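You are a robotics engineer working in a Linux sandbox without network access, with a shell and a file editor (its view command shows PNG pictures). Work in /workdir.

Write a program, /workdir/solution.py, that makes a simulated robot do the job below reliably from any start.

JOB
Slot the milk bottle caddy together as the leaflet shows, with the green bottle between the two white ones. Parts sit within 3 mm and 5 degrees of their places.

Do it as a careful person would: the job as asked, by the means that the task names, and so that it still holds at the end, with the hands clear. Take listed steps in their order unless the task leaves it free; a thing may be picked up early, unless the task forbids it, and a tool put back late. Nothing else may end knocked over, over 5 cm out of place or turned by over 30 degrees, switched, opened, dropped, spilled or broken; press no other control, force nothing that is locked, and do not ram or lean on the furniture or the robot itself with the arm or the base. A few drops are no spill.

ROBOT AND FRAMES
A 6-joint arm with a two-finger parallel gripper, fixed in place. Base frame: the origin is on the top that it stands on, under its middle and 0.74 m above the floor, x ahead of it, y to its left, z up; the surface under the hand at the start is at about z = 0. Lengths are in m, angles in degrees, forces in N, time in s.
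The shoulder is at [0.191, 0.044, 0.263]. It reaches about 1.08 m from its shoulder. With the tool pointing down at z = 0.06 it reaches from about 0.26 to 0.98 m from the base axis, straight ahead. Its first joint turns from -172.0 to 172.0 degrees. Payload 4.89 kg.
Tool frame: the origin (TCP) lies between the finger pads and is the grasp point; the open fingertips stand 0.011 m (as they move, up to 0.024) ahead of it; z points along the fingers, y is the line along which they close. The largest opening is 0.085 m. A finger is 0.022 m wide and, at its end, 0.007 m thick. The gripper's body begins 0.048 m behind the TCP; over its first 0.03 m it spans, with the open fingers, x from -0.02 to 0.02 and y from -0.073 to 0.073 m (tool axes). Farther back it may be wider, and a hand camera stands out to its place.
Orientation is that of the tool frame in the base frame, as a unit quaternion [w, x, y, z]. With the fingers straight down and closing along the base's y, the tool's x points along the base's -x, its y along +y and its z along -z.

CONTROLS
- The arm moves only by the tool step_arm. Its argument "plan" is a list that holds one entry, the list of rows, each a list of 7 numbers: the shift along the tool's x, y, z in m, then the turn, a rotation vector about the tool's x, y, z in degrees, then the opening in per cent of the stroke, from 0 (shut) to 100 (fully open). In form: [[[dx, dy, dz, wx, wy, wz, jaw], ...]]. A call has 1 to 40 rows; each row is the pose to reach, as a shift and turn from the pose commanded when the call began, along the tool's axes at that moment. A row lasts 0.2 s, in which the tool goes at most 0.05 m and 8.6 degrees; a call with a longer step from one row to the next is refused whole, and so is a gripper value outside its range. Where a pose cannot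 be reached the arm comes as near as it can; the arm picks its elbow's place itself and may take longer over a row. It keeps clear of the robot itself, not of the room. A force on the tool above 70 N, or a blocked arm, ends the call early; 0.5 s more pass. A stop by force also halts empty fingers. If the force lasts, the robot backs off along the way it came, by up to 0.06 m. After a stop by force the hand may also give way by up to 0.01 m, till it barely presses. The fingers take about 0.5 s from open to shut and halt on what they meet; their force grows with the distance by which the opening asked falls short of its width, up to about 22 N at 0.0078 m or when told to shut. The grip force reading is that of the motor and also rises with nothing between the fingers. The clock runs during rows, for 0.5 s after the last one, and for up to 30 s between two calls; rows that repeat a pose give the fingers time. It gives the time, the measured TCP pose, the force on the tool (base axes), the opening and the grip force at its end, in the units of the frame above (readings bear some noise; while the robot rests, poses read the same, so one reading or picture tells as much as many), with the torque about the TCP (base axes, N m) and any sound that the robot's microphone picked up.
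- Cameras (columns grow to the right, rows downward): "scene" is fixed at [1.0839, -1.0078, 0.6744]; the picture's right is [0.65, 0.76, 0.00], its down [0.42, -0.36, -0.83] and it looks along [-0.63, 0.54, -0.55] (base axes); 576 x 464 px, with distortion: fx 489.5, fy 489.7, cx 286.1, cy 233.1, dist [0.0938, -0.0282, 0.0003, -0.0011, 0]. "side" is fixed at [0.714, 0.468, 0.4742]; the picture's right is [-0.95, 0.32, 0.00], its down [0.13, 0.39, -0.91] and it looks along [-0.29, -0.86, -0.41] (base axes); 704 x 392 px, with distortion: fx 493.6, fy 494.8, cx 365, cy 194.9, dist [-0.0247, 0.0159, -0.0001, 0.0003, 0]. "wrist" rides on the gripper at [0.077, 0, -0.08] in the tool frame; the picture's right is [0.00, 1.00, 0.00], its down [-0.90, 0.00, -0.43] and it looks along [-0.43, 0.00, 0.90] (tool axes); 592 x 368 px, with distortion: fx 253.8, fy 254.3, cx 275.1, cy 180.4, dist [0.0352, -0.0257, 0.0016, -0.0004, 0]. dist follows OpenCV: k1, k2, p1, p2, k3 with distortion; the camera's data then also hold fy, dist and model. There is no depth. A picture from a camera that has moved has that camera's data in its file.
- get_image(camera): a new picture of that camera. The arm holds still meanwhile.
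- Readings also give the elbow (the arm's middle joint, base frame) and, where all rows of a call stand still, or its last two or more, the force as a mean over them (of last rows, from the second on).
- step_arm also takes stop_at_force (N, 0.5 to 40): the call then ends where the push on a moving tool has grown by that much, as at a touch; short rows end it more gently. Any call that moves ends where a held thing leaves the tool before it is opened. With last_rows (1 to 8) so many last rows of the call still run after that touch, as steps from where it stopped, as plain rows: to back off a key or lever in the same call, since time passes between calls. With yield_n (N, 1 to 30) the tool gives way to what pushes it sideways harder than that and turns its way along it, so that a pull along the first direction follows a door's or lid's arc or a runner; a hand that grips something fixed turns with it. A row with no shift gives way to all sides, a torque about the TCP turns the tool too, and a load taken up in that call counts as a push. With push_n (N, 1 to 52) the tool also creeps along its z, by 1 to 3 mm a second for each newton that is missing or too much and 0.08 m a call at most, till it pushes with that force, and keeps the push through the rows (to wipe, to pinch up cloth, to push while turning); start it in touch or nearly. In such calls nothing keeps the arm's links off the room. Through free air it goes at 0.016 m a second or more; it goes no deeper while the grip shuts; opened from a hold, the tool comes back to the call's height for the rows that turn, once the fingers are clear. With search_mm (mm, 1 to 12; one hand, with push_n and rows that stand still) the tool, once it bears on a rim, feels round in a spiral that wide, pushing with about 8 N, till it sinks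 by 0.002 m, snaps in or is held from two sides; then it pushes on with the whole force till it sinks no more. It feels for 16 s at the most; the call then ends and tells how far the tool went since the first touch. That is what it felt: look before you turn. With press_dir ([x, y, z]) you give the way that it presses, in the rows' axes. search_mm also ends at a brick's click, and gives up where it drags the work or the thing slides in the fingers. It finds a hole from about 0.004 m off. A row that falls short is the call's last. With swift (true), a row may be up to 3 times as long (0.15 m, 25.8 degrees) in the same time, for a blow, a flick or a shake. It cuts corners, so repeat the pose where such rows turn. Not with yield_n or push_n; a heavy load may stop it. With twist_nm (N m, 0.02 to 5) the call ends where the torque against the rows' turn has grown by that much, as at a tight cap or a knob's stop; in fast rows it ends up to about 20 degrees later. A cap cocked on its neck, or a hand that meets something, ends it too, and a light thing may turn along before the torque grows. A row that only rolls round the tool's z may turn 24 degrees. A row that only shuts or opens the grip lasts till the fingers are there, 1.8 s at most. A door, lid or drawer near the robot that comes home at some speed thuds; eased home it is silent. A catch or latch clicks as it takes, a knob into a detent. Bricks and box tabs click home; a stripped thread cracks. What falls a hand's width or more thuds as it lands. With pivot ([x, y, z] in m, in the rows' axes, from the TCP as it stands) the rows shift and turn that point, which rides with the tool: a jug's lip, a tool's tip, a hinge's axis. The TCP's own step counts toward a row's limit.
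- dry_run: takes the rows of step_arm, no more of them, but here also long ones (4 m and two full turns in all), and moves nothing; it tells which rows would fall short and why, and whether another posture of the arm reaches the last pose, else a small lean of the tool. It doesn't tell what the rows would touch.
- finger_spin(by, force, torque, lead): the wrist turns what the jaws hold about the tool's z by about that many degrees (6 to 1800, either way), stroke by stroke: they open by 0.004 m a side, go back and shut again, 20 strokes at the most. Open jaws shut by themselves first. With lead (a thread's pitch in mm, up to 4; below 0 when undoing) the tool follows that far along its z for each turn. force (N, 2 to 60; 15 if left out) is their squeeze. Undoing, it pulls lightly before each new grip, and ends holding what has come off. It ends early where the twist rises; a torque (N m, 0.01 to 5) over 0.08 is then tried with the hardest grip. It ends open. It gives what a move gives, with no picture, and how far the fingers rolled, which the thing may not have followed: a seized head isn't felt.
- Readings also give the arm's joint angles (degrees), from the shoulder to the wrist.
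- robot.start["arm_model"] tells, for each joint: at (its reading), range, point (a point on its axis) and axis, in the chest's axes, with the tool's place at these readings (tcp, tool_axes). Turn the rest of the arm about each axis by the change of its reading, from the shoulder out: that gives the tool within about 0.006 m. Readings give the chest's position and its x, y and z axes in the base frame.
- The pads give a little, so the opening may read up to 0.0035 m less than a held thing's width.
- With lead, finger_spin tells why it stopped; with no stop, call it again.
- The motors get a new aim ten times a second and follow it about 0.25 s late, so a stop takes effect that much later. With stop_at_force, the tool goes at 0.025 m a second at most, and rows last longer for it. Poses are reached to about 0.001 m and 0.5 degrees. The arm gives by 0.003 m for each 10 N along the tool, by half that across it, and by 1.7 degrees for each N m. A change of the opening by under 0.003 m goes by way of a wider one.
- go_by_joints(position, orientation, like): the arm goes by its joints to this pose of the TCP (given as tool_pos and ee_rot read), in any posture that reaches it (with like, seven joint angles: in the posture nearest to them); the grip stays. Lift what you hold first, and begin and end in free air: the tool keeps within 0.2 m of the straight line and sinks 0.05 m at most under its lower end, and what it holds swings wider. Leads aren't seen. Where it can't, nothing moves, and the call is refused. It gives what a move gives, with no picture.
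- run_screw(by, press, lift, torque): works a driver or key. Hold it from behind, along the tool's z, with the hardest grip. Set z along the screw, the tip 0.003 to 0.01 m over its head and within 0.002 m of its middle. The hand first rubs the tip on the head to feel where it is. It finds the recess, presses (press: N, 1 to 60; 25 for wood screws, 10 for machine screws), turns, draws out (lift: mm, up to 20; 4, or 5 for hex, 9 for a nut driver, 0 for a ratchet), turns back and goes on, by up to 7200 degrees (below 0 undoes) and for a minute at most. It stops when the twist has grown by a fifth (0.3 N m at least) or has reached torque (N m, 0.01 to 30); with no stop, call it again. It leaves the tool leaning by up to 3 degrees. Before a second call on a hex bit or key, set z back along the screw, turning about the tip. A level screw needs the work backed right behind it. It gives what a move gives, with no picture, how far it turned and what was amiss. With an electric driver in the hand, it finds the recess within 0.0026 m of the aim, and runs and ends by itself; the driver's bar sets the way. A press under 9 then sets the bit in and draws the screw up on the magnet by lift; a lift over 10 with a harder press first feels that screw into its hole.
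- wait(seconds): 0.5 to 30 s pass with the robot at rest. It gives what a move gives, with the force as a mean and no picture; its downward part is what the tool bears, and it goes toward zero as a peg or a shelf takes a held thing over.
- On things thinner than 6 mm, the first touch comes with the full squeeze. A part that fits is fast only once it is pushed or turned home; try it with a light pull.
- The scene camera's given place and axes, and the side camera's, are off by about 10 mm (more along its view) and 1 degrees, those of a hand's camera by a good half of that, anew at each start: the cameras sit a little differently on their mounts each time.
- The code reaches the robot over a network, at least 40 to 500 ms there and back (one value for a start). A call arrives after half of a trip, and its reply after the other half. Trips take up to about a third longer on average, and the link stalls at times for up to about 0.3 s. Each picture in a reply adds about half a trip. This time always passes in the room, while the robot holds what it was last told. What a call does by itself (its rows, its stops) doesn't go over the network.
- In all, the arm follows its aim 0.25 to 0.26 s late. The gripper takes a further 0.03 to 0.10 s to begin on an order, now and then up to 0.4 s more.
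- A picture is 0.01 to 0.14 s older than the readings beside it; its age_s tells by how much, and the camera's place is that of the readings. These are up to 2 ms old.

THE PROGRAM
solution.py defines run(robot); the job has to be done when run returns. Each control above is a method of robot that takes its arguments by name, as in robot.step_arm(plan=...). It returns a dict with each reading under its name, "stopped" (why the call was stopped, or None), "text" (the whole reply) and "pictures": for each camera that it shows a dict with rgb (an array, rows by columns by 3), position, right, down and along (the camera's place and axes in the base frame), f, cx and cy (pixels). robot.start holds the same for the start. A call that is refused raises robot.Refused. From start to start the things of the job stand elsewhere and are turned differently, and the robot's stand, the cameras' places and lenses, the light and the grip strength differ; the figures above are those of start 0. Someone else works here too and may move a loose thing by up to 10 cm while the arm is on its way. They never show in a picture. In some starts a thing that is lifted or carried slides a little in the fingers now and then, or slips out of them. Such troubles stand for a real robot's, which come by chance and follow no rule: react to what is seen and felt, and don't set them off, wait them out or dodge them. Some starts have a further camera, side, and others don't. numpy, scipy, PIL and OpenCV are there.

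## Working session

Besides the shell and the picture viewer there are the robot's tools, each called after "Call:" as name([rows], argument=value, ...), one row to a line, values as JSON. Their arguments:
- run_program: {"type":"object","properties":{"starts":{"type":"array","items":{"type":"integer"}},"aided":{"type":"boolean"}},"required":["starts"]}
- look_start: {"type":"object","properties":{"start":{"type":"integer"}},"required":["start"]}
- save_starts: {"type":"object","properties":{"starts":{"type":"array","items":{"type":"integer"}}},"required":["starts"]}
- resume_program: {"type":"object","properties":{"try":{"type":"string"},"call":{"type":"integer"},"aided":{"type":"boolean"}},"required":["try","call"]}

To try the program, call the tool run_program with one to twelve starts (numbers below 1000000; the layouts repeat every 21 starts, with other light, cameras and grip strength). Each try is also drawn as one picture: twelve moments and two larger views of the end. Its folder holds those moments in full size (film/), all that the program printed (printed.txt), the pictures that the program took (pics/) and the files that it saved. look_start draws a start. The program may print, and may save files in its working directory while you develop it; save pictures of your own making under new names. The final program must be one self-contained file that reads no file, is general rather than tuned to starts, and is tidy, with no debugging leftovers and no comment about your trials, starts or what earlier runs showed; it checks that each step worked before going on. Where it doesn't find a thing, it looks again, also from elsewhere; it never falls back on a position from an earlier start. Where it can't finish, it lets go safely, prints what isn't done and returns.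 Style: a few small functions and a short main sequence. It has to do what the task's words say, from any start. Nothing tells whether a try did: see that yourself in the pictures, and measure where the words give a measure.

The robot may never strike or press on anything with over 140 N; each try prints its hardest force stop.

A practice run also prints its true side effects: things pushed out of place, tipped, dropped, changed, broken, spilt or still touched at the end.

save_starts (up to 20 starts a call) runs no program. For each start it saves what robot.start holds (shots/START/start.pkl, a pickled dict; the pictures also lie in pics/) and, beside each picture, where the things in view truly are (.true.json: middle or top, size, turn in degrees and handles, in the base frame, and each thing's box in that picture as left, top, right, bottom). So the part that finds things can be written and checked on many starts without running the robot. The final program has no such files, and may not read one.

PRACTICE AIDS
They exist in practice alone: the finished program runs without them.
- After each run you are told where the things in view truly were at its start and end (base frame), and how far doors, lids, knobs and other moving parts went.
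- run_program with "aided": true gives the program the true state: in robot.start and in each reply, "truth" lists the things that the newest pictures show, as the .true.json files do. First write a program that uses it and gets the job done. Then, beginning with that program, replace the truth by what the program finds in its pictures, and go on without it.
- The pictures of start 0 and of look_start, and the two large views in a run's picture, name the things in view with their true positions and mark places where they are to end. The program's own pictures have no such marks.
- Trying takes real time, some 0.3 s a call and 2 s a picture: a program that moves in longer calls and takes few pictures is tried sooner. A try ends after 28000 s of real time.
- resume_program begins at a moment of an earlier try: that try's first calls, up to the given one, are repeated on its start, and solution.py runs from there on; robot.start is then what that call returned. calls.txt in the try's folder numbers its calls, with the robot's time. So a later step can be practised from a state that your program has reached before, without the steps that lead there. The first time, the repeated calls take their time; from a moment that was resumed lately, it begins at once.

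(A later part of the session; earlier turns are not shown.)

```bash
cd /workdir && cat dev/motion.py dev/rec.py dev/proto.py dev/truth.py
```

```text
class Stuck(Exception):
    pass

class Part:
    def __init__(self, kind, T, colour=None):
        self.kind, self.T, self.colour, self.seat = kind, T, colour, None

def part_balls(kind):
    out = []
    for b in BOXES[kind]:
        r = min(b[3:6].min(), 0.025)
        axes = [np.linspace(c - h + r, c + h - r, int(2 * (h - r) / max(r, 0.012)) + 1 + (h > r)) for c, h in zip(b[:3], b[3:6])]
        out += [(x, y, z, r) for x in axes[0] for y in axes[1] for z in axes[2]]
    return np.array(out)

def moved(T, balls):
    return np.c_[apply(T, balls[:, :3]), balls[:, 3]]

def room(balls, parts):
    gaps = [(distance(BOXES[p.kind], p.T, balls[:, :3]) - balls[:, 3]).min() for p in parts]
    return min(gaps + [(balls[:, 2] - balls[:, 3]).min()])

def slack(T, gap, parts, held=None):
    """Clearance as a share of what is wanted: 1 or more is ample, 0 or less touches."""
    links, j1, j6, reach, j5 = arm(T)
    limits = min((173 - abs(j6)) / 10, (0.812 - reach) / 0.02, (reach - 0.14) / 0.05, (70 - abs(j5 - 90)) / 15)
    if limits < 0:
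        return limits - 1
    hand = moved(T, hand_balls(gap))
    s = [limits, room(links, parts) / 0.04, room(hand[hand[:, 3] > 0.0085], parts) / 0.015]
    s.append(room(hand[hand[:, 3] <= 0.0085], parts) / 0.004)
    if held:
        s.append(room(moved(T @ held[1], part_balls(held[0])), parts) / 0.015)
    return min(s)

def heading(T):
    _, j1, j6, _, _ = arm(T)
    yaw = np.degrees(np.arctan2(-T[0, 1], T[1, 1]))
    return j1 - j6 + (yaw - j1 + j6 + 180) % 360 - 180

def between(A, B, step=0.035, degrees=7.0):
    a, b = heading(A), heading(B)
    A0, B0 = turn('z', -a) @ pose(R=A[:3, :3]), turn('z', -b) @ pose(R=B[:3, :3])
    w, d = rotvec(inv(A0) @ B0), B[:3, 3] - A[:3, 3]
    n = int(max(np.linalg.norm(d) / step, (abs(b - a) + np.degrees(np.linalg.norm(w))) / degrees)) + 1
    return [pose(A[:3, 3] + s * d) @ turn('z', a + s * (b - a)) @ A0 @ twist(np.r_[0, 0, 0, s * w]) for s in np.arange(1, n + 1) / n]

def route(A, B, gap, parts, held=None):
    best = (-np.inf, None)
    want = min(1.0, slack(A, gap, parts, held), slack(B, gap, parts, held)) - 0.05
    for lift in (0, 0.03, 0.06, 0.1, 0.15, 0.2, 0.27):
        z = max(A[2, 3], B[2, 3]) + lift
        A1, B1 = shift(z=z - A[2, 3]) @ A, shift(z=z - B[2, 3]) @ B
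        way = between(A1, B1)
        for out in (0, 0.08):
            bow = [shift(x=out * np.sin(np.pi * (i + 1) / len(way))) @ T for i, T in enumerate(way)]
            stops = [A1] + bow + [B]
            path = [T for P, Q in zip([A] + stops, stops) for T in between(P, Q, 0.036, 7.2)]
            s = np.inf
            for T in path:
                s = min(s, slack(T, gap, parts, held))
                if s <= best[0]:
                    break
            if s >= want:
                return s, path
            if s > best[0]:
                best = (s, path)
    return best

MOUNT = pose((0.0766, 0, -0.08), Rotation.from_euler('zy', [90, -25.46], degrees=True).as_matrix())

class Hand:
    def __init__(self, robot):
        self.robot, self.reply, self.opening, self.bias = robot, robot.start, 0.085, np.eye(4)

    def reading(self):
        w, x, y, z = self.reply['ee_rot']
        return pose(self.reply['tool_pos'], Rotation.from_quat([x, y, z, w]).as_matrix())

    @property
    def T(self):
        return self.reading() @ self.bias

    @property
    def gap(self):
        return self.reply['finger_gap']

    def follow(self, path, **options):
        while path:
            here, rows = inv(self.T), []
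            for T in path[:36]:
                w = np.degrees(rotvec(here @ T))
                if np.linalg.norm(w) > 150:
                    break
                rows.append([*(here @ T)[:3, 3].tolist(), *w.tolist(), self.opening / 0.00085])
            path = path[len(rows):]
            self.reply = self.robot.step_arm(plan=[rows], **options)
            if self.reply['stopped']:
                return False
        return True

    def set_opening(self, opening):
        self.opening = min(opening, 0.085)
        self.follow([self.T] * 2)

    def straight(self, T, step=0.02, **options):
        return self.follow(between(self.T, T, step, 4), **options)

    def settle(self, T, points, within=0.0006, tries=6):
        for _ in range(tries):
            e = apply(self.T, points) - apply(T, points)
            if np.abs(e).max() < within:
                return
            self.straight(T)

    def look(self):
        r = self.robot.get_image(camera='wrist')
        c = r['pictures']['wrist']
        R = Rotation.from_matrix(np.array([c['right'], c['down'], c['along']]).T).as_matrix()
        self.bias = inv(self.reading()) @ pose(c['position'], R) @ inv(MOUNT)
        return r

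WIDTH = {'board': 0.036, 'rail': 0.008, 'handle': 0.012, 'bottle': 0.035}

def board_grasp(lean, flip=0, depth=0.0045):
    low = 0.011 * abs(np.sin(np.radians(lean))) - depth
    return shift(0, low, 0.113) @ turn('x', -90) @ tool((0, 0, 0), -90, lean) @ turn('z', flip) @ shift(z=-tip(0.036))

def bar_grasp(kind, along, lean):
    return tool((along, 0, 0.023 if kind == 'rail' else 0.008), 0, lean) @ shift(z=-tip(WIDTH[kind]))

def bottle_grasp(lean):
    return tool((0, 0, 0.094), 0, lean) @ shift(z=0.010 - tip(0.035))

class Recorder:
    def __init__(s, robot):
        s.r, s.start, s.Refused, s.log = robot, robot.start, robot.Refused, [('start', {}, robot.start)]
    def __getattr__(s, name):
        def call(**kw):
            r = getattr(s.r, name)(**kw)
            s.log.append((name, kw, r))
            return r
        return call
    def save(s):
        import pickle, cv2
        out = []
        for n, kw, r in s.log:
            r = dict(r)
            r['pictures'] = {c: dict(p, rgb=cv2.imencode('.png', p['rgb'])[1]) for c, p in r.get('pictures', {}).items()}
            out.append((n, kw, r))
        pickle.dump(out, open('log.pkl', 'wb'))
np.set_printoptions(precision=4, suppress=True, linewidth=200)
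def from_truth(t):
    n=t['name']; c=np.array(t['centre']); Y=turn('z',t['yaw'])
    if n=='caddy floor': return Part('floor',pose(c)@Y@mm(z=-9))
    if n=='caddy end board':
        if t['tilt']>45: return Part('board',pose(c)@Y@turn('z',180)@turn('x',90)@mm(z=-73))
        return Part('board',pose(c)@Y@mm(z=-73))
    if n=='caddy side rail': return Part('rail',pose(c)@Y@mm(z=-20))
    if n=='caddy handle': return Part('handle',pose(c)@Y@mm(z=-11))
    if 'bottle' in n: return Part('bottle',pose(c)@mm(z=-50),n.split()[0])
    if n=='caddy leaflet': return Part('leaflet',pose([c[0],c[1],0.001+(t['tilt']>0)*0.01])@Y@mm(y=-96)@turn('x',-36))

class Job:
    def __init__(s, robot):
        s.h = Hand(robot); s.robot = robot
        s.parts = [p for p in map(from_truth, robot.start['truth']) if p]
        if not any(p.kind=='leaflet' for p in s.parts): s.parts.append(Part('leaflet',pose([0.07,-0.48,0])@turn('z',90)@mm(y=-96)@turn('x',-36)))
        s.floor = [p for p in s.parts if p.kind=='floor'][0]
    def say(s, tag):
        r = s.h.reply
        print(f"[{len(s.robot.log)-1}] {tag} t={r['t']} p={s.h.T[:3,3]} gap={r['finger_gap']} F={r['ft_force']} M={r['wrist_torque']} stop={r['stopped']}", [l for l in r['text'].split('\n') if l.split(':')[0] not in ('t','tool_pos','ee_rot','ft_force','wrist_torque','finger_gap','grasp_force','joint angles','elbow','chest position','chest axes') and not l.startswith('joints allow')])
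    def look(s, tag, show=None):
        r = s.h.look(); s.truth = r['truth']
        print(f'[{len(s.robot.log)-1}] look', tag, [(t['name'][-9:],t['centre'],t['yaw'],t['tilt']) for t in r['truth'] if show and show in t['name']])
    def update(s, part):
        c = [p for p in map(from_truth, s.truth) if p and p.kind==part.kind and p.colour==part.colour]
        if c:
            q = min(c, key=lambda p: np.linalg.norm(p.T[:3,3]-part.T[:3,3]))
            d = np.linalg.norm(q.T[:3,3]-part.T[:3,3])
            if d > 0.004: print('   MOVED', part.kind, d, q.T[:3,3])
            if part.kind=='board' and q.T[:3,2]@part.T[:3,2]<0: q.T=q.T@mm(z=146)@turn('y',180)
            if part.kind!='bottle' and q.T[:3,0]@part.T[:3,0]<0: q.T=q.T@turn('z',180)
            part.T = q.T
    def others(s, *but): return [p for p in s.parts if p not in but]
    def go(s, T, part=None, G=None):
        held = (part.kind, inv(G)) if part else None
        sc, path = route(s.h.T, T, max(s.h.gap,0), s.others(part), held)
        s.h.follow(path); s.say(f'go slack={sc:.2f} top={max(P[2,3] for P in path):.2f}')
    def pick(s, part, G, lift):
        h = s.h; w = WIDTH[part.kind]
        h.set_opening(w + 0.016)
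        up = 0.045 if part.kind!='bottle' else 0.04
        s.go(shift(z=up) @ part.T @ G)
        s.look('pre-pick', part.kind)
        if part.kind != 'bottle': s.update(part)
        T = part.T @ G
        h.straight(shift(z=0.02) @ T); h.settle(shift(z=0.02) @ T, np.zeros((1,3)), 0.0008, 3)
        h.straight(T, 0.004, stop_at_force=5); s.say('down')
        h.set_opening(0); s.say('closed')
        h.straight(shift(z=lift) @ T, 0.01); s.say('lifted')
        s.look('held', part.kind)
    def put(s, part, G, target, depth, pts):
        h = s.h
        s.go(shift(z=depth+0.03) @ target() @ G, part, G)
        s.look('hover', 'caddy'); s.update(s.floor)
        T = target() @ G
        h.straight(shift(z=depth+0.004) @ T); h.settle(shift(z=depth+0.004) @ T, apply(inv(G), np.array(pts)))
        s.say('aligned'); s.look('aligned', part.kind)
        h.straight(shift(z=-0.003) @ T, 0.002, stop_at_force=8); s.say('in')
        print('    error mm', (apply(h.T@inv(G), np.array(pts)) - apply(target(), np.array(pts)))*1000)
        s.look('in', part.kind)
        h.set_opening(WIDTH[part.kind] + 0.012); s.say('released')
        h.straight(shift(z=0.05) @ h.T); part.T = target(); s.look('after', 'caddy')
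    def best(s, options):
        sc = [(min(x[0],1)-x[1], i) for i, x in enumerate(options)]
        i = max(sc, key=lambda a:a[0])[1]; print('   plan', options[i][0], options[i][-1]); return options[i][2:-1]
    def board(s, part, ends):
        F = s.floor
        opts = []
        for e in ends:
            for yw in (90, -90):
                seat = mm(99*e,0,6) @ turn('z', yw); G = board_grasp(45)
                sp = slack(F.T@seat@G, 0.05, s.others(part, F))
                for ang in range(0, 360, 30):
                    x = 50*e if len(ends)==1 else 0
                    rest = mm(x,0,24) @ turn('z', ang) @ turn('x', 90) @ mm(z=-55)
                    s1 = min(slack(F.T@rest@G, 0.052, s.others(part, F)), room(moved(F.T@rest, part_balls('board')), s.others(part,F))/0.015)
                    for lean in (0, -20):
                        G0 = board_grasp(lean)
                        s0 = min(slack(part.T@G0, 0.052, s.others(part)), slack(F.T@rest@G0, 0.052, s.others(part, F)))
                        turnd = abs(heading(F.T@rest@G0)-heading(part.T@G0)) + abs(heading(F.T@rest@G)-heading(F.T@seat@G))
                        opts.append((min(sp, s1, s0), turnd*1e-4+abs(lean)*1e-3, e, seat, rest, G0, G, (e,yw,ang,lean)))
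        e, seat, rest, G0, G = s.best(opts)
        s.pick(part, G0, 0.03)
        s.put(part, G0, lambda: F.T@rest, 0.005, [[0,0,0.055]])
        s.pick(part, G, 0.03)
        s.put(part, G, lambda: F.T@seat, 0.012, [[0.025,0,0],[-0.025,0,0]])
        return e
    def bar(s, part, seat, depth):
        F = s.floor; opts = []
        for a in (0,180):
            for b in (0,180):
                G = bar_grasp(part.kind, -0.03, 12)
                A, B = part.T@turn('z',a)@G, F.T@seat@turn('z',b)@G
                opts.append((min(slack(A, 0.028, s.others(part)), slack(B, 0.024, s.others(part))), abs(heading(A)-heading(B))*1e-4, a, b, G, (a,b)))
        a, b, G = s.best(opts)
        part.T = part.T@turn('z',a)
        s.pick(part, G, 0.04)
        s.put(part, G, lambda: F.T@seat@turn('z',b), depth, [[0.099,0,0],[-0.099,0,0]])
    def bottle(s, part, x):
        F = s.floor; opts = []
        for lean in (0, 15, 30):
            G = bottle_grasp(lean)
            A = [(slack(part.T@turn('z',a)@G, 0.051, s.others(part)), a) for a in range(0,360,15)]
            B = [(slack(F.T@mm(x,0,6)@turn('z',b)@G, 0.047, s.others(part)), b) for b in range(0,360,15)]
            for sa, a in A:
                for sb, b in B:
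                    opts.append((min(sa,sb), lean*1e-3+abs(heading(part.T@turn('z',a)@G)-heading(F.T@turn('z',b)@G))*1e-4, a, b, G, (lean,a,b)))
        a, b, G = s.best(opts)
        part.T = part.T@turn('z',a)
        s.pick(part, G, 0.03)
        s.put(part, G, lambda: F.T@mm(x,0,6)@turn('z',b), 0.065, [[0,0,0]])

def run(robot):
    robot = Recorder(robot)
    try:
        j = Job(robot)
        j.h.straight(shift(z=0.34-j.h.T[2,3])@j.h.T)
        j.h.straight(tool((0.38,-0.42,0.33),0,15),0.04); j.look('survey','')
        P = lambda k: sorted([p for p in j.parts if p.kind==k], key=lambda p:-p.T[1,3])
        b = P('board')
        e = j.board(b[0], (1,-1)); j.board(b[1], (-e,))
        for p, y in zip(P('rail')[::-1], (33.5,-33.5)): j.bar(p, mm(0,y,30), 0.04)
        xs = [60,-60]
        for p in P('bottle'): j.bottle(p, 0 if p.colour=='green' else xs.pop())
        j.bar(P('handle')[0], mm(0,0,126), 0.026)
        j.h.straight(shift(z=0.1)@j.h.T); j.look('end','a')
    finally:
        robot.save()
import json,glob
from geo import *
def from_truth(t):
    n=t['name']; c=np.array(t['centre']); Y=turn('z',t['yaw'])
    if n=='caddy floor': return 'floor',pose(c)@Y@mm(z=-9)
    if n=='caddy end board':
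        if t['tilt']>45: return 'board',pose(c)@Y@turn('z',180)@turn('x',90)@mm(z=-73)
        return 'board',pose(c)@Y@mm(z=-73)
    if n=='caddy side rail': return 'rail',pose(c)@Y@mm(z=-20)
    if n=='caddy handle': return 'handle',pose(c)@Y@mm(z=-11)
    if 'bottle' in n: return n.split()[0],pose(c)@mm(z=-50)
    if n=='caddy leaflet': return 'leaflet',pose([c[0],c[1],0.001+(t['tilt']>0)*0.01])@Y@mm(y=-96)@turn('x',-36)
    return 'tray',pose(c)@Y
def layout(s):
    th={}
    for f in glob.glob(f'/workdir/shots/{s}/pics/*.true.json'):
        for t in json.load(open(f))['things']: th[(t['name'],tuple(t['centre']))]=t
    return [from_truth(t) for t in th.values()]
```

```bash
cd /workdir && cat dev/vis0.py; cat /tmp/cal.py; cat /tmp/ortho.py; cat dev/mont.py
```

```text
import sys; sys.path.insert(0,'/workdir/dev')
from base import *
import cv2
from scipy.optimize import least_squares
from scipy.ndimage import map_coordinates, gaussian_filter
np.set_printoptions(precision=4,suppress=True,linewidth=200)
RC0=Rot.from_euler('zyx',[90,-25.46,0],degrees=True).as_matrix(); PC0=np.array([0.0765,0,-0.08])
class View:
    def __init__(s,c,last=None,use_tool=False):
        s.c=c; s.R0=np.array([c['right'],c['down'],c['along']]).T; s.p0=np.array(c['position'])
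        u,_,vt=np.linalg.svd(s.R0); s.R0=u@vt
        if use_tool:
            R=quatR(last['ee_rot']); s.R0=R@RC0; s.p0=np.array(last['tool_pos'])+R@PC0
        s.rgb=c['rgb'].astype(np.float32)
        s.wood=s.rgb[...,0]-s.rgb[...,2]
    def pose(s,h): return s.R0@Rot.from_rotvec(h[3:6]).as_matrix(), s.p0+s.R0@h[:3]
    def proj(s,X,h):
        R,p=s.pose(h); q=(X-p)@R; x=q[...,0]/q[...,2]; y=q[...,1]/q[...,2]; k1,k2,p1,p2,k3=s.c['dist']
        r=x*x+y*y; g=1+k1*r+k2*r*r
        sc=1+(h[6] if len(h)>6 else 0)
        return np.stack([s.c['cx']+sc*s.c['f']*(x*g+2*p1*x*y+p2*(r+2*x*x)), s.c['cy']+sc*s.c['fy']*(y*g+p1*(r+2*y*y)+2*p2*x*y)],-1)
def samples(poly,step=0.004,margin=0.002):
    P=[];N=[]
    poly=np.array(poly,float)
    for a,b in zip(poly,np.roll(poly,-1,0)):
        L=np.linalg.norm(b-a); d=(b-a)/L
        if L<2*margin: continue
        for t in np.linspace(margin,L-margin,max(1,int(L/step))): P.append(a+d*t); N.append([d[1],-d[0]])
    return np.array(P),np.array(N)
def search(v,X,Xo,h,rng,chan):
    u=v.proj(X,h); t=v.proj(Xo,h)-u; t/=np.linalg.norm(t,axis=1)[:,None]; n=np.c_[t[:,1],-t[:,0]]
    s=np.arange(-rng-1,rng+1.01,0.25)
    pts=u[:,None]+s[None,:,None]*n[:,None]
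    pr=sum(map_coordinates(chan,[pts[...,1]+k*t[:,None,1],pts[...,0]+k*t[:,None,0]],order=1,mode='nearest') for k in(-1,0,1))/3
    return u,n,s,pr
import sys; sys.path.insert(0,'/workdir/dev')
from vis0 import *
from scipy.ndimage import gaussian_filter1d
L=pickle.load(open('runs/003_start7/log.pkl','rb'))
for use_tool in (False,True):
  for nh in (6,7):
    V=[View(r['pictures']['wrist'],last,use_tool) for tag,cam,r,last in L]
    V=[V[i] for i in (0,1,2,3,4,5,6,7,11,12,15,18)]
    x=np.r_[0.364,-0.418,np.radians(74),0.018,0,np.zeros(nh)]
    P,N=samples([[-.12,-.047],[.12,-.047],[.12,.047],[-.12,.047]])
    def W(x,P,N):
        c,s=np.cos(x[2]),np.sin(x[2]); R=np.array([[c,-s],[s,c]])
        return np.c_[(P+N*x[4])@R.T+x[:2],np.full(len(P),x[3])]
    for it,rng in enumerate((14,10,6,3,2,2)):
        M=[]
        for v in V:
            T=np.c_[-N[:,1],N[:,0]]
            u,n,s,pr=search(v,W(x,P,N),W(x,P+T*1e-3,N),x[5:],rng,v.wood)
            g=gaussian_filter1d(pr,3,axis=1,order=1)*4  # n points outward or inward
            sg=np.sign(np.sum(n*(v.proj(W(x,P+N*1e-3,N),x[5:])-u),1))
            g=-g*sg[:,None]
            k=g[:,3:-3].argmax(1)+3; i=np.arange(len(k)); a,b,c=g[i,k-1],g[i,k],g[i,k+1]
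            off=s[k]+0.25*0.5*(a-c)/(a-2*b+c-1e-9)
            ok=(b>5)&(u[:,0]>5)&(u[:,0]<586)&(u[:,1]>5)&(u[:,1]<215+100*(abs(u[:,0]-268)<80))
            M.append((ok,(u+n*off[:,None])[ok],n[ok]))
        f=lambda x:[np.sum((v.proj(W(x,P[ok],N[ok]),x[5:])-m)*n,1) for v,(ok,m,n) in zip(V,M)]
        x=least_squares(lambda x:np.concatenate(f(x)),x,loss='cauchy',f_scale=max(0.3,rng/8),x_scale=0.001).x
    print(use_tool,x[:2],np.degrees(x[2]),x[3:5]*1000,x[5:8]*1000,np.degrees(x[8:11]),x[11:])
    print('  ',np.array([np.median(abs(r))*1.48 for r in f(x)]))
    if not use_tool and nh==6: np.save('/tmp/x7.npy',x)
import sys; sys.path.insert(0,'/workdir/dev')
from vis0 import *
L=pickle.load(open('runs/003_start7/log.pkl','rb'))
V=[View(r['pictures']['wrist']) for tag,cam,r,last in L]
x=np.load('/tmp/x7.npy'); h=x[5:]
def ortho(vs,o,ex,ey,xr,yr,k=8,gain=1.6,grid=10):
    a=np.arange(xr[0]*k,xr[1]*k)/k; b=np.arange(yr[1]*k,yr[0]*k,-1)/k
    X=o+1e-3*(a[None,:,None]*ex+b[:,None,None]*ey)
    im=np.mean([cv2.remap(v.rgb,*v.proj(X,h).astype(np.float32).transpose(2,0,1),cv2.INTER_CUBIC) for v in vs],0)
    im=np.clip(im*gain,0,255).astype(np.uint8)[...,::-1].copy(); g=im.copy()
    for t in range(-200,200,grid):
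        if xr[0]<=t<xr[1]: cv2.line(g,(int((t-xr[0])*k),0),(int((t-xr[0])*k),5000),(255,255,0),1); cv2.putText(im,str(t),(int((t-xr[0])*k)+2,12),0,.45,(0,0,255),1)
        if yr[0]<=t<yr[1]: cv2.line(g,(0,int((yr[1]-t)*k)),(5000,int((yr[1]-t)*k)),(255,255,0),1); cv2.putText(im,str(t),(2,int((yr[1]-t)*k)-2),0,.45,(0,0,255),1)
    return cv2.addWeighted(im,.7,g,.3,0)
def d(a): a=np.radians(a); return np.array([np.cos(a),np.sin(a),0])
if __name__=='__main__':
    yaw=np.degrees(x[2])
    A=ortho([V[2]],np.r_[x[:2],x[3]],d(yaw),d(yaw+90),(-10,130),(-55,55))
    B=ortho([V[13]],np.array([0.344,-0.659,0.0151])-d(186)*0.073,d(96),d(186),(-55,55),(-10,155))
    H=np.zeros((B.shape[0],A.shape[1],3),np.uint8); H[:A.shape[0]]=A
    cv2.imwrite('/tmp/a.png',np.hstack([H,B]))
import sys,cv2,numpy as np
out=sys.argv[1]; cols=int(sys.argv[2]); sc=float(sys.argv[3]); L=[]
for f in sys.argv[4:]:
    im=cv2.imread(f); im=cv2.resize(im,(int(592*sc),int(368*sc)),interpolation=cv2.INTER_CUBIC); cv2.putText(im,f.split('/')[-1][:-4],(5,15),0,.5,(0,255,255),1); L.append(im)
while len(L)%cols: L.append(L[0]*0)
cv2.imwrite(out,np.vstack([np.hstack(L[i:i+cols]) for i in range(0,len(L),cols)]))
```

```bash
cd /workdir && ls runs/006_start7 runs/006_start7/pics | head -100; cat runs/006_start7/printed.txt | cut -c1-260 | head -150
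```

```text
runs/006_start7:
calls.txt
film
film.png
log.pkl
pics
printed.txt
solution.py

runs/006_start7/pics:
000_scene.json
000_scene.png
000_side.json
000_side.png
000_wrist.json
000_wrist.png
003_wrist.json
003_wrist.png
009_wrist.json
009_wrist.png
019_wrist.json
019_wrist.png
022_wrist.json
022_wrist.png
030_wrist.json
030_wrist.png
033_wrist.json
033_wrist.png
036_wrist.json
036_wrist.png
040_wrist.json
040_wrist.png
050_wrist.json
050_wrist.png
053_wrist.json
053_wrist.png
056_wrist.json
056_wrist.png
059_wrist.json
059_wrist.png
062_wrist.json
062_wrist.png
067_wrist.json
067_wrist.png
074_wrist.json
074_wrist.png
077_wrist.json
077_wrist.png
080_wrist.json
080_wrist.png
083_wrist.json
083_wrist.png
086_wrist.json
086_wrist.png
090_wrist.json
090_wrist.png
096_wrist.json
096_wrist.png
099_wrist.json
099_wrist.png
102_wrist.json
102_wrist.png
104_wrist.json
104_wrist.png
108_wrist.json
108_wrist.png
112_wrist.json
112_wrist.png
119_wrist.json
119_wrist.png
121_wrist.json
121_wrist.png
126_wrist.json
126_wrist.png
128_wrist.json
128_wrist.png
132_wrist.json
132_wrist.png
135_wrist.json
135_wrist.png
142_wrist.json
142_wrist.png
145_wrist.json
145_wrist.png
153_wrist.json
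153_wrist.png
156_wrist.json
156_wrist.png
159_wrist.json
159_wrist.png
163_wrist.json
163_wrist.png
169_wrist.json
169_wrist.png
171_wrist.json
171_wrist.png
175_wrist.json
175_wrist.png
178_wrist.json
178_wrist.png
[3] look survey []
   plan 1.1999999999999993 (1, -90, 270, 0)
[6] go slack=3.81 top=0.33 t=17.3 p=[ 0.3065 -0.6614  0.0732] gap=0.052 F=[0.6, -0.6, -0.2] M=[0.01, -0.01, 0.01] stop=None []
[7] look pre-pick [('end board', [0.357, -0.786, 0.01], 96.0, 90), ('end board', [0.344, -0.659, 0.01], 96.0, 90), ('oard tray', [0.411, -0.717, 0.007], 96.0, 0)]
[12] down t=24.6 p=[ 0.3036 -0.6627  0.0285] gap=0.052 F=[-0.5, -0.5, 0.2] M=[-0.03, -0.01, 0.06] stop=None []
[13] closed t=26.1 p=[ 0.3037 -0.6627  0.0288] gap=0.036 F=[0.4, -0.7, -0.5] M=[0.05, 0.04, -0.02] stop=None ['mean force: [0.19, -0.32, -0.11]']
[14] lifted t=27.8 p=[ 0.3042 -0.6634  0.0589] gap=0.036 F=[-0.2, -0.5, -0.2] M=[0.01, 0.03, 0.0] stop=None []
[15] look held [('end board', [0.357, -0.786, 0.01], 96.0, 90), ('end board', [0.345, -0.66, 0.04], 96.0, 90), ('oard tray', [0.411, -0.717, 0.007], 96.0, 0)]
[16] go slack=2.33 top=0.08 t=32.0 p=[ 0.3466 -0.4729  0.0774] gap=0.036 F=[-1.2, -0.3, -0.6] M=[-0.01, 0.01, -0.02] stop=None []
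[17] look hover [('ddy floor', [0.364, -0.418, 0.009], 74.0, 0), ('end board', [0.357, -0.786, 0.01], 96.0, 90), ('side rail', [0.393, -0.062, 0.024], 175.0, 0), ('end board', [0.358, -0.434, 0.059], 163.0, 90), ('side rail', [0.398, -0.002, 0.024], 175.0, 0),
[23] aligned t=39.9 p=[ 0.3475 -0.4743  0.052 ] gap=0.036 F=[0.0, -0.4, 0.0] M=[-0.03, 0.02, 0.05] stop=None []
[24] look aligned [('end board', [0.357, -0.786, 0.01], 96.0, 90), ('end board', [0.359, -0.434, 0.033], 164.0, 90), ('oard tray', [0.411, -0.717, 0.007], 96.0, 0)]
[25] in t=43.1 p=[ 0.3488 -0.4736  0.043 ] gap=0.036 F=[0.5, 0.0, 0.2] M=[0.03, 0.04, -0.02] stop=stopped in row 7: the force on the tool changed by as much as was asked; the commanded pose now lies on the row's line, as far along as the tool got ["stopped in 
    error mm [[0.962  0.155  0.3089]]
[26] look in [('end board', [0.357, -0.786, 0.01], 96.0, 90), ('end board', [0.36, -0.434, 0.024], 164.0, 90), ('oard tray', [0.411, -0.717, 0.007], 96.0, 0)]
[27] released t=45.4 p=[ 0.3485 -0.474   0.0429] gap=0.0479 F=[-0.2, 0.3, -0.3] M=[0.03, 0.01, 0.0] stop=None ['mean force: [-0.05, -0.11, -0.01]']
[29] look after [('ddy floor', [0.364, -0.418, 0.009], 74.0, 0), ('end board', [0.357, -0.786, 0.01], 96.0, 90), ('side rail', [0.393, -0.062, 0.024], 175.0, 0), ('end board', [0.359, -0.434, 0.024], 164.0, 90), ('side rail', [0.398, -0.002, 0.024], 175.0, 0),
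[31] go slack=3.52 top=0.09 t=52.0 p=[ 0.344  -0.4904  0.0886] gap=0.0521 F=[0.5, -0.3, -0.1] M=[0.0, -0.02, -0.01] stop=None []
[32] look pre-pick [('end board', [0.357, -0.786, 0.01], 96.0, 90), ('end board', [0.359, -0.434, 0.024], 164.0, 90), ('oard tray', [0.411, -0.717, 0.007], 96.0, 0)]
[37] down t=59.7 p=[ 0.3438 -0.4885  0.0438] gap=0.0521 F=[0.8, -0.4, 0.7] M=[-0.02, -0.02, -0.02] stop=None []
[38] closed t=61.3 p=[ 0.3437 -0.4886  0.0438] gap=0.0357 F=[-0.2, -0.4, -0.3] M=[0.04, -0.04, -0.01] stop=None ['mean force: [0.18, -0.18, -0.23]']
[39] lifted t=62.8 p=[ 0.3435 -0.4885  0.0739] gap=0.0357 F=[-0.5, 0.3, -0.3] M=[-0.04, -0.01, -0.04] stop=None []
[40] look held [('end board', [0.357, -0.786, 0.01], 96.0, 90), ('end board', [0.359, -0.433, 0.055], 163.0, 90), ('oard tray', [0.411, -0.717, 0.007], 96.0, 0)]
[41] go slack=1.90 top=0.18 t=68.0 p=[ 0.3981 -0.3056  0.176 ] gap=0.0357 F=[-0.3, -0.7, -0.5] M=[0.02, -0.01, -0.02] stop=None []
[42] look hover [('ddy floor', [0.364, -0.418, 0.009], 74.0, 0), ('end board', [0.357, -0.786, 0.01], 96.0, 90), ('side rail', [0.393, -0.062, 0.024], 175.0, 0), ('end board', [0.392, -0.325, 0.118], 164.0, 1), ('side rail', [0.398, -0.002, 0.024], 175.0, 0), 
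[44] aligned t=71.3 p=[ 0.3972 -0.3032  0.151 ] gap=0.0357 F=[0.0, 0.4, -1.4] M=[0.02, 0.03, 0.01] stop=None []
[45] look aligned [('end board', [0.357, -0.786, 0.01], 96.0, 90), ('end board', [0.392, -0.323, 0.094], 164.0, 1), ('oard tray', [0.411, -0.717, 0.007], 96.0, 0)]
[46] in t=75.1 p=[ 0.3978 -0.304   0.1369] gap=0.0357 F=[0.2, 0.5, 1.4] M=[-0.02, 0.03, 0.01] stop=stopped in row 10: the force on the tool changed by as much as was asked; the commanded pose now lies on the row's line, as far along as the tool got ["stopped i
    error mm [[ 1.5765 -0.6059  1.6272]
 [ 1.5014 -0.8721  1.4421]]
[47] look in [('end board', [0.357, -0.786, 0.01], 96.0, 90), ('end board', [0.392, -0.323, 0.079], 164.0, 0), ('oard tray', [0.411, -0.717, 0.007], 96.0, 0)]
[48] released t=77.4 p=[ 0.3966 -0.3042  0.1369] gap=0.0481 F=[-0.5, -0.5, -0.8] M=[0.02, 0.0, 0.02] stop=None ['mean force: [0.34, 0.12, -0.21]']
[50] look after [('ddy floor', [0.365, -0.418, 0.009], 74.0, 0), ('end board', [0.357, -0.786, 0.01], 96.0, 90), ('side rail', [0.393, -0.062, 0.024], 175.0, 0), ('end board', [0.392, -0.323, 0.079], 164.0, 0), ('side rail', [0.398, -0.002, 0.024], 175.0, 0), 
   plan 1.1999999999999993 (-1, -90, 270, 0)
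[52] go slack=1.97 top=0.19 t=87.5 p=[ 0.3175 -0.7913  0.0752] gap=0.0521 F=[-0.5, 1.0, -0.2] M=[0.02, -0.04, -0.01] stop=None []
[53] look pre-pick [('end board', [0.357, -0.786, 0.01], 96.0, 90), ('end board', [0.392, -0.323, 0.079], 164.0, 0), ('oard tray', [0.411, -0.717, 0.007], 96.0, 0)]
[56] down t=92.9 p=[ 0.3178 -0.7913  0.0284] gap=0.0521 F=[-1.0, 0.1, 0.0] M=[0.0, 0.0, 0.0] stop=None []
[57] closed t=94.5 p=[ 0.3175 -0.7911  0.0287] gap=0.036 F=[-0.2, -0.9, 0.1] M=[0.02, 0.04, -0.02] stop=None ['mean force: [-0.18, 0.18, 0.59]']
[58] lifted t=96.3 p=[ 0.3177 -0.791   0.0589] gap=0.036 F=[0.0, -0.1, -0.9] M=[0.0, 0.02, 0.03] stop=None []
[59] look held [('end board', [0.357, -0.787, 0.04], 95.0, 90), ('end board', [0.392, -0.323, 0.079], 164.0, 0), ('oard tray', [0.411, -0.717, 0.007], 96.0, 0)]
[60] go slack=2.33 top=0.08 t=100.4 p=[ 0.3318 -0.5197  0.0783] gap=0.036 F=[0.0, -0.6, -0.8] M=[-0.02, -0.02, -0.03] stop=None []
[61] look hover [('ddy floor', [0.365, -0.418, 0.009], 74.0, 0), ('end board', [0.343, -0.482, 0.056], 164.0, 85), ('side rail', [0.393, -0.062, 0.024], 175.0, 0), ('end board', [0.392, -0.323, 0.079], 164.0, 0), ('side rail', [0.398, -0.002, 0.024], 175.0, 0)
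[63] aligned t=103.6 p=[ 0.335  -0.5217  0.0515] gap=0.036 F=[0.9, 0.8, -0.9] M=[-0.04, 0.0, -0.02] stop=None []
[64] look aligned [('end board', [0.345, -0.483, 0.03], 164.0, 86), ('end board', [0.392, -0.323, 0.079], 164.0, 0), ('oard tray', [0.411, -0.717, 0.007], 96.0, 0)]
[65] in t=107.0 p=[ 0.335  -0.522   0.0434] gap=0.036 F=[0.1, 0.4, -0.2] M=[-0.03, -0.02, 0.0] stop=stopped in row 7: the force on the tool changed by as much as was asked; the commanded pose now lies on the row's line, as far along as the tool got ["stopped i
    error mm [[-0.1498 -0.1199  0.7365]]
[66] look in [('end board', [0.345, -0.483, 0.024], 164.0, 90), ('end board', [0.392, -0.323, 0.079], 164.0, 0), ('oard tray', [0.411, -0.717, 0.007], 96.0, 0)]
[67] released t=109.2 p=[ 0.3351 -0.5221  0.0423] gap=0.048 F=[-0.5, -0.5, 1.3] M=[-0.02, -0.01, 0.01] stop=None ['mean force: [-0.01, -0.03, -0.03]']
[69] look after [('ddy floor', [0.365, -0.418, 0.009], 74.0, 0), ('end board', [0.345, -0.483, 0.024], 164.0, 90), ('side rail', [0.393, -0.062, 0.024], 175.0, 0), ('end board', [0.392, -0.323, 0.079], 164.0, 0), ('side rail', [0.398, -0.002, 0.024], 175.0, 0)
[71] go slack=3.59 top=0.09 t=116.0 p=[ 0.33   -0.5375  0.0898] gap=0.0521 F=[-1.2, 0.1, 0.7] M=[-0.01, 0.01, -0.02] stop=None []
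[72] look pre-pick [('end board', [0.345, -0.483, 0.024], 164.0, 90), ('end board', [0.392, -0.323, 0.079], 164.0, 0), ('oard tray', [0.411, -0.717, 0.007], 96.0, 0)]
[74] down t=119.9 p=[ 0.3302 -0.538   0.0449] gap=0.0521 F=[0.7, 0.5, 0.0] M=[0.03, -0.03, 0.01] stop=None []
[75] closed t=121.5 p=[ 0.3301 -0.5379  0.0448] gap=0.036 F=[-0.5, 0.2, 0.0] M=[-0.04, -0.03, 0.0] stop=None ['mean force: [-0.12, -0.08, 0.08]']
[76] lifted t=123.0 p=[ 0.3293 -0.5362  0.0724] gap=0.036 F=[-0.6, 0.6, -0.2] M=[-0.04, 0.0, -0.01] stop=None []
[77] look held [('end board', [0.344, -0.481, 0.052], 164.0, 90), ('end board', [0.392, -0.323, 0.079], 164.0, 0), ('oard tray', [0.411, -0.717, 0.007], 96.0, 0)]
[78] go slack=1.90 top=0.18 t=128.2 p=[ 0.3435 -0.494   0.1776] gap=0.036 F=[0.6, 0.2, 0.0] M=[0.0, 0.01, -0.03] stop=None []
[79] look hover [('ddy floor', [0.365, -0.418, 0.009], 74.0, 0), ('end board', [0.337, -0.515, 0.12], 164.0, 0), ('side rail', [0.393, -0.062, 0.024], 175.0, 0), ('end board', [0.392, -0.323, 0.079], 164.0, 0), ('side rail', [0.398, -0.002, 0.024], 175.0, 0), 
[81] aligned t=131.6 p=[ 0.343  -0.4948  0.1521] gap=0.036 F=[0.4, -0.3, -0.4] M=[0.01, 0.01, 0.03] stop=None []
[82] look aligned [('end board', [0.336, -0.515, 0.095], 163.0, 0), ('end board', [0.392, -0.323, 0.079], 164.0, 0), ('oard tray', [0.411, -0.717, 0.007], 96.0, 0)]
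[83] in t=134.3 p=[ 0.3435 -0.4947  0.1482] gap=0.036 F=[0.2, 0.7, -0.9] M=[0.03, 0.0, 0.01] stop=stopped in row 5: the force on the tool changed by as much as was asked; the commanded pose now lies on the row's line, as far along as the tool got ["stopped in 
    error mm [[ 0.2704 -0.6231 12.6926]
 [ 0.3712 -0.2765 12.6597]]
[84] look in [('end board', [0.337, -0.514, 0.091], 163.0, 0), ('end board', [0.392, -0.323, 0.079], 164.0, 0), ('oard tray', [0.411, -0.717, 0.007], 96.0, 0)]
[85] released t=136.5 p=[ 0.3438 -0.4944  0.1484] gap=0.0478 F=[0.0, 0.4, 0.0] M=[-0.02, 0.0, -0.03] stop=None ['mean force: [-0.22, -0.01, -0.31]']
[87] look after [('ddy floor', [0.365, -0.418, 0.009], 74.0, 0), ('end board', [0.337, -0.513, 0.079], 164.0, 0), ('side rail', [0.393, -0.062, 0.024], 175.0, 0), ('end board', [0.392, -0.323, 0.079], 164.0, 0), ('side rail', [0.398, -0.002, 0.024], 175.0, 0),
   plan 1.2762957157936317 (180, 0)
[89] go slack=2.32 top=0.20 t=147.0 p=[ 0.3668 -0.0588  0.0981] gap=0.024 F=[-0.1, -0.3, -1.0] M=[0.03, 0.0, 0.0] stop=None []
[90] look pre-pick [('side rail', [0.393, -0.062, 0.024], 175.0, 0), ('side rail', [0.398, -0.002, 0.024], 175.0, 0), ('rail tray', [0.394, -0.042, 0.009], 85.0, 0)]
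[93] down t=152.1 p=[ 0.3686 -0.0596  0.0505] gap=0.024 F=[0.1, -0.6, 0.4] M=[-0.01, 0.01, -0.01] stop=None []
[94] closed t=153.7 p=[ 0.3686 -0.0598  0.0505] gap=0.008 F=[-1.3, 0.4, -0.2] M=[0.0, -0.03, 0.0] stop=None ['mean force: [0.3, -0.13, 0.22]']
[95] lifted t=155.7 p=[ 0.3685 -0.059   0.0913] gap=0.008 F=[-0.3, 0.2, 0.7] M=[0.01, 0.03, 0.03] stop=None []
[96] look held [('side rail', [0.393, -0.061, 0.065], 175.0, 0), ('side rail', [0.398, -0.002, 0.024], 175.0, 0), ('rail tray', [0.394, -0.042, 0.009], 85.0, 0)]
[97] go slack=0.51 top=0.21 t=161.7 p=[ 0.3261 -0.4319  0.1491] gap=0.008 F=[0.0, 0.4, -1.2] M=[-0.05, -0.01, -0.02] stop=None []
[98] look hover [('ddy floor', [0.365, -0.418, 0.009], 74.0, 0), ('end board', [0.337, -0.513, 0.079], 164.0, 0), ('side rail', [0.333, -0.409, 0.123], -106.0, 0), ('end board', [0.392, -0.323, 0.079], 164.0, 0), ('side rail', [0.398, -0.002, 0.024], 175.0, 0)
[101] aligned t=166.1 p=[ 0.3256 -0.4326  0.121 ] gap=0.008 F=[0.2, -0.4, 0.2] M=[-0.03, 0.02, 0.02] stop=None []
[102] look aligned [('side rail', [0.332, -0.409, 0.095], -106.0, 0), ('side rail', [0.398, -0.002, 0.024], 175.0, 0), ('rail tray', [0.394, -0.042, 0.009], 85.0, 0)]
[103] in t=172.5 p=[ 0.3249 -0.4334  0.0762] gap=0.008 F=[3.8, -0.1, 5.1] M=[-0.07, -0.07, -0.09] stop=None []
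    error mm [[-1.1601 -0.9799 -1.6977]
 [-1.1164 -0.99   -0.7307]]
[104] look in [('side rail', [0.331, -0.409, 0.05], -106.0, 0), ('side rail', [0.398, -0.002, 0.024], 175.0, 0), ('rail tray', [0.394, -0.042, 0.009], 85.0, 0)]
[105] released t=175.2 p=[ 0.3251 -0.4332  0.0761] gap=0.0198 F=[0.2, -0.6, -0.3] M=[-0.01, 0.03, -0.01] stop=None ['mean force: [0.08, 0.07, 0.06]']
[107] look after [('ddy floor', [0.364, -0.418, 0.009], 74.0, 0), ('end board', [0.336, -0.513, 0.079], 164.0, 0), ('side rail', [0.331, -0.409, 0.05], -106.0, 0), ('end board', [0.391, -0.323, 0.079], 164.0, 0), ('side rail', [0.398, -0.002, 0.024], 175.0, 0)
   plan 1.2762957157936305 (180, 0)
[109] go slack=1.06 top=0.15 t=183.5 p=[ 0.3724 -0.0015  0.0953] gap=0.0239 F=[-0.1, -0.3, 0.3] M=[0.03, 0.01, 0.0] stop=None []
[110] look pre-pick [('side rail', [0.331, -0.409, 0.05], -106.0, 0), ('side rail', [0.398, -0.002, 0.024], 175.0, 0), ('rail tray', [0.394, -0.042, 0.009], 85.0, 0)]
[113] down t=188.6 p=[0.3739 0.0002 0.0517] gap=0.0239 F=[0.0, 0.1, -0.7] M=[0.02, 0.03, -0.01] stop=None []
[114] closed t=190.2 p=[0.3738 0.0002 0.0517] gap=0.008 F=[0.2, -1.0, 1.3] M=[0.0, 0.1, 0.02] stop=None ['mean force: [0.07, -0.02, 1.33]']
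[115] lifted t=191.9 p=[0.3723 0.0004 0.0911] gap=0.008 F=[0.1, 0.3, -0.3] M=[-0.01, 0.02, -0.04] stop=None []
[116] look held [('side rail', [0.331, -0.409, 0.05], -106.0, 0), ('side rail', [0.396, -0.002, 0.063], 175.0, 1), ('rail tray', [0.394, -0.042, 0.009], 85.0, 0)]
[117] go slack=0.53 top=0.21 t=198.3 p=[ 0.3908 -0.4514  0.148 ] gap=0.008 F=[0.5, -0.3, -0.3] M=[-0.05, -0.03, -0.03] stop=None []
[118] look hover [('ddy floor', [0.364, -0.418, 0.009], 74.0, 0), ('end board', [0.336, -0.513, 0.079], 164.0, 0), ('side rail', [0.331, -0.409, 0.05], -106.0, 0), ('end board', [0.391, -0.323, 0.079], 164.0, 0), ('side rail', [0.397, -0.428, 0.118], -106.0, 3
[125] aligned t=207.6 p=[ 0.3901 -0.4514  0.1219] gap=0.008 F=[-0.7, 0.1, -0.3] M=[0.0, -0.01, 0.01] stop=None []
[126] look aligned [('side rail', [0.331, -0.409, 0.05], -106.0, 0), ('side rail', [0.397, -0.428, 0.092], -106.0, 3), ('rail tray', [0.394, -0.042, 0.009], 85.0, 0)]
[127] in t=214.4 p=[ 0.3896 -0.4507  0.0782] gap=0.008 F=[-0.2, -0.3, 0.2] M=[0.02, -0.02, -0.01] stop=stopped in row 25: the force on the tool changed by as much as was asked; the commanded pose now lies on the row's line, as far along as the tool got ["stopp
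    error mm [[ 0.393   0.3401  0.9775]
 [-0.1377  0.4931  0.9948]]
[128] look in [('side rail', [0.331, -0.409, 0.05], -106.0, 0), ('side rail', [0.396, -0.427, 0.05], -106.0, 0), ('rail tray', [0.394, -0.042, 0.009], 85.0, 0)]
[129] released t=216.6 p=[ 0.3896 -0.45    0.0782] gap=0.0199 F=[0.5, 0.1, -0.1] M=[0.04, 0.0, -0.02] stop=None ['mean force: [0.22, -0.13, 0.2]']
[131] look after [('ddy floor', [0.364, -0.418, 0.009], 74.0, 0), ('end board', [0.336, -0.513, 0.079], 164.0, 0), ('side rail', [0.331, -0.409, 0.05], -106.0, 0), ('end board', [0.391, -0.323, 0.079], 164.0, 0), ('side rail', [0.396, -0.427, 0.05], -106.0, 0)
   plan 1.2674786764043773 (0, 60, 345)
[133] go slack=2.57 top=0.15 t=225.9 p=[ 0.5115 -0.6157  0.1502] gap=0.0513 F=[0.4, 0.2, 0.7] M=[0.0, 0.01, 0.02] stop=None []
[134] look pre-pick [('lk bottle', [0.511, -0.616, 0.054], -53.0, 0), ('lk bottle', [0.514, -0.792, 0.054], -174.0, 0), ('lk bottle', [0.506, -0.708, 0.054], -174.0, 0)]
[137] down t=231.2 p=[ 0.5112 -0.6163  0.1129] gap=0.0513 F=[-1.0, 1.1, 0.4] M=[0.0, -0.04, 0.01] stop=None []
[138] closed t=232.7 p=[ 0.5115 -0.616   0.1131] gap=0.0344 F=[0.3, 0.2, 0.0] M=[-0.04, 0.0, -0.01] stop=None ['mean force: [-0.06, -0.13, 0.53]']
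[139] lifted t=234.2 p=[ 0.511  -0.6149  0.1408] gap=0.0 F=[0.3, 1.0, -1.0] M=[0.0, 0.01, 0.03] stop=None []
[140] look held [('lk bottle', [0.513, -0.613, 0.054], -46.0, 0), ('lk bottle', [0.514, -0.792, 0.054], -174.0, 0), ('lk bottle', [0.506, -0.708, 0.054], -174.0, 0)]
[141] go slack=0.51 top=0.21 t=236.2 p=[ 0.5113 -0.6157  0.1417] gap=0.0 F=[-0.5, -0.2, 0.2] M=[0.0, -0.04, 0.0] stop=stopped in row 1: the held thing left the tool; the commanded pose is now the measured one ['stopped in row 1: the held thing left the tool; t
[142] look hover [('ddy floor', [0.364, -0.418, 0.009], 74.0, 0), ('end board', [0.336, -0.513, 0.079], 164.0, 0), ('side rail', [0.331, -0.409, 0.05], -106.0, 0), ('end board', [0.391, -0.323, 0.079], 164.0, 0), ('side rail', [0.396, -0.427, 0.05], -106.0, 0)
[144] aligned t=241.2 p=[ 0.3474 -0.4756  0.1826] gap=0.0 F=[-0.1, 0.0, 0.1] M=[0.02, 0.02, 0.01] stop=None []
[145] look aligned [('lk bottle', [0.513, -0.613, 0.054], -46.0, 0), ('lk bottle', [0.514, -0.792, 0.054], -174.0, 0), ('lk bottle', [0.506, -0.708, 0.054], -174.0, 0)]
[147] in t=251.2 p=[ 0.3481 -0.4757  0.1107] gap=0.0 F=[-0.3, -0.4, 0.2] M=[0.0, -0.03, 0.0] stop=None []
    error mm [[ 0.7812  0.2873 -2.6642]]
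[148] look in [('lk bottle', [0.513, -0.613, 0.054], -46.0, 0), ('lk bottle', [0.514, -0.792, 0.054], -174.0, 0), ('lk bottle', [0.506, -0.708, 0.054], -174.0, 0)]
[149] released t=253.6 p=[ 0.3478 -0.4756  0.1111] gap=0.0478 F=[-0.7, -0.1, 0.7] M=[0.02, 0.02, -0.03] stop=None ['mean force: [-0.25, -0.32, 0.01]']
[151] look after [('ddy floor', [0.364, -0.418, 0.009], 74.0, 0), ('end board', [0.336, -0.513, 0.079], 164.0, 0), ('side rail', [0.331, -0.409, 0.05], -106.0, 0), ('end board', [0.391, -0.323, 0.079], 164.0, 0), ('side rail', [0.396, -0.427, 0.05], -106.0, 0)
   plan 1.2843385824711713 (0, 60, 345)
[153] go slack=2.38 top=0.16 t=264.5 p=[ 0.5067 -0.7071  0.1524] gap=0.0516 F=[1.0, -0.2, -0.2] M=[0.0, 0.02, -0.01] stop=None []
[154] look pre-pick [('lk bottle', [0.513, -0.613, 0.054], -46.0, 0), ('lk bottle', [0.514, -0.792, 0.054], -174.0, 0), ('lk bottle', [0.506, -0.708, 0.054], -174.0, 0)]
[157] down t=269.8 p=[ 0.5059 -0.7079  0.1111] gap=0.0516 F=[0.6, 0.2, -0.1] M=[-0.02, 0.01, -0.02] stop=None []
[158] closed t=271.4 p=[ 0.5062 -0.7081  0.1115] gap=0.0345 F=[-0.6, -0.2, 0.6] M=[-0.02, 0.0, 0.01] stop=None ['mean force: [-0.15, 0.27, 0.3]']
[159] lifted t=273.1 p=[ 0.5054 -0.7068  0.1405] gap=0.0345 F=[-0.3, -0.5, -0.6] M=[0.02, 0.01, 0.01] stop=None []
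[160] look held [('lk bottle', [0.513, -0.613, 0.054], -46.0, 0), ('lk bottle', [0.514, -0.792, 0.054], -174.0, 0), ('lk bottle', [0.505, -0.706, 0.083], -175.0, 0)]
[161] go slack=0.53 top=0.21 t=277.6 p=[ 0.3803 -0.3599  0.2083] gap=0.0345 F=[0.0, 1.1, -1.2] M=[0.02, 0.02, 0.01] stop=None []
[162] look hover [('ddy floor', [0.364, -0.418, 0.009], 74.0, 0), ('end board', [0.336, -0.513, 0.079], 164.0, 0), ('side rail', [0.331, -0.409, 0.05], -106.0, 0), ('end board', [0.391, -0.323, 0.079], 164.0, 0), ('side rail', [0.396, -0.427, 0.05], -106.0, 0)
[166] aligned t=283.2 p=[ 0.3802 -0.36    0.1825] gap=0.0345 F=[0.0, -0.1, -0.8] M=[-0.03, 0.02, -0.01] stop=None []
[167] look aligned [('lk bottle', [0.515, -0.61, 0.054], -48.0, 0), ('lk bottle', [0.514, -0.792, 0.054], -174.0, 0), ('lk bottle', [0.38, -0.359, 0.126], -175.0, 0)]
[169] in t=293.5 p=[ 0.3808 -0.3613  0.1137] gap=0.0345 F=[0.0, 0.2, 0.8] M=[-0.01, 0.02, 0.02] stop=stopped in row 1: the force on the tool changed by as much as was asked; the commanded pose now lies on the row's line, as far along as the tool got ["stopped 
    error mm [[ 0.1706 -1.0257  0.331 ]]
[170] look in [('lk bottle', [0.515, -0.61, 0.054], -48.0, 0), ('lk bottle', [0.514, -0.792, 0.054], -174.0, 0), ('lk bottle', [0.38, -0.361, 0.056], -176.0, 0)]
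[171] released t=295.8 p=[ 0.3804 -0.3612  0.1134] gap=0.0475 F=[-0.1, 0.6, 0.1] M=[0.0, 0.01, -0.01] stop=None ['mean force: [0.27, -0.18, -0.21]']
[173] look after [('ddy floor', [0.364, -0.418, 0.009], 74.0, 0), ('end board', [0.336, -0.513, 0.079], 164.0, 0), ('side rail', [0.331, -0.409, 0.05], -106.0, 0), ('end board', [0.391, -0.323, 0.079], 164.0, 0), ('side rail', [0.396, -0.427, 0.05], -106.0, 0)
   plan 1.0206567261982824 (15, 45, 330)
[175] go slack=0.71 top=0.16 t=307.9 p=[ 0.5151 -0.7906  0.153 ] gap=0.0516 F=[-0.4, 0.4, 0.1] M=[0.0, 0.03, -0.04] stop=None []
[176] look pre-pick [('lk bottle', [0.515, -0.61, 0.054], -48.0, 0), ('lk bottle', [0.514, -0.792, 0.054], -174.0, 0), ('lk bottle', [0.38, -0.361, 0.056], -176.0, 0)]
[181] down t=315.5 p=[ 0.5166 -0.7898  0.1106] gap=0.0516 F=[-0.4, -0.2, 0.6] M=[-0.01, 0.02, -0.02] stop=None []
[182] closed t=317.0 p=[ 0.5167 -0.7895  0.1105] gap=0.0339 F=[0.0, 0.4, 0.1] M=[0.0, -0.02, -0.01] stop=None ['mean force: [-0.05, -0.14, 0.16]']
[183] lifted t=318.7 p=[ 0.5167 -0.7897  0.1404] gap=0.0339 F=[0.5, 0.1, -2.1] M=[-0.01, 0.0, 0.01] stop=None []
[184] look held [('lk bottle', [0.515, -0.61, 0.054], -48.0, 0), ('lk bottle', [0.514, -0.792, 0.084], -174.0, 0), ('lk bottle', [0.38, -0.361, 0.056], -176.0, 0)]
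[185] go slack=0.25 top=0.21 t=324.1 p=[ 0.3641 -0.4175  0.2082] gap=0.0339 F=[-0.8, -0.3, -0.6] M=[0.0, 0.03, 0.02] stop=None []
[186] look hover [('ddy floor', [0.364, -0.418, 0.009], 74.0, 0), ('end board', [0.336, -0.513, 0.079], 164.0, 0), ('side rail', [0.331, -0.409, 0.05], -106.0, 0), ('end board', [0.391, -0.323, 0.079], 164.0, 0), ('side rail', [0.396, -0.427, 0.05], -106.0, 0)
[188] aligned t=327.2 p=[ 0.3672 -0.4157  0.1818] gap=0.0339 F=[-0.8, 0.1, -0.7] M=[-0.01, 0.0, 0.02] stop=None []
[189] look aligned [('lk bottle', [0.515, -0.61, 0.054], -48.0, 0), ('lk bottle', [0.364, -0.417, 0.126], -175.0, 1), ('lk bottle', [0.38, -0.361, 0.056], -176.0, 0)]
[190] in t=336.1 p=[ 0.3673 -0.415   0.1128] gap=0.0339 F=[-0.5, -0.7, 4.3] M=[-0.04, -0.01, -0.01] stop=None []
    error mm [[ 0.56    0.7597 -0.1532]]
[191] look in [('lk bottle', [0.515, -0.61, 0.054], -48.0, 0), ('lk bottle', [0.364, -0.417, 0.056], -176.0, 1), ('lk bottle', [0.38, -0.36, 0.056], -176.0, 0)]
[192] released t=338.7 p=[ 0.3672 -0.4146  0.1125] gap=0.0471 F=[-0.4, -0.1, -0.6] M=[-0.01, -0.02, -0.05] stop=None ['mean force: [-0.1, -0.07, -0.05]']
[194] look after [('ddy floor', [0.364, -0.417, 0.009], 74.0, 0), ('end board', [0.336, -0.512, 0.079], 164.0, 0), ('side rail', [0.331, -0.408, 0.05], -106.0, 0), ('end board', [0.391, -0.322, 0.079], 164.0, 0), ('side rail', [0.396, -0.426, 0.05], -106.0, 0)
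   plan 1.1983729989151304 (0, 180)
[197] go slack=1.27 top=0.19 t=353.2 p=[ 0.4137 -0.1307  0.0823] gap=0.0278 F=[0.3, 0.3, 0.0] M=[0.01, 0.01, 0.05] stop=None []
[198] look pre-pick [('dy handle', [0.387, -0.129, 0.015], 175.0, 0)]
```

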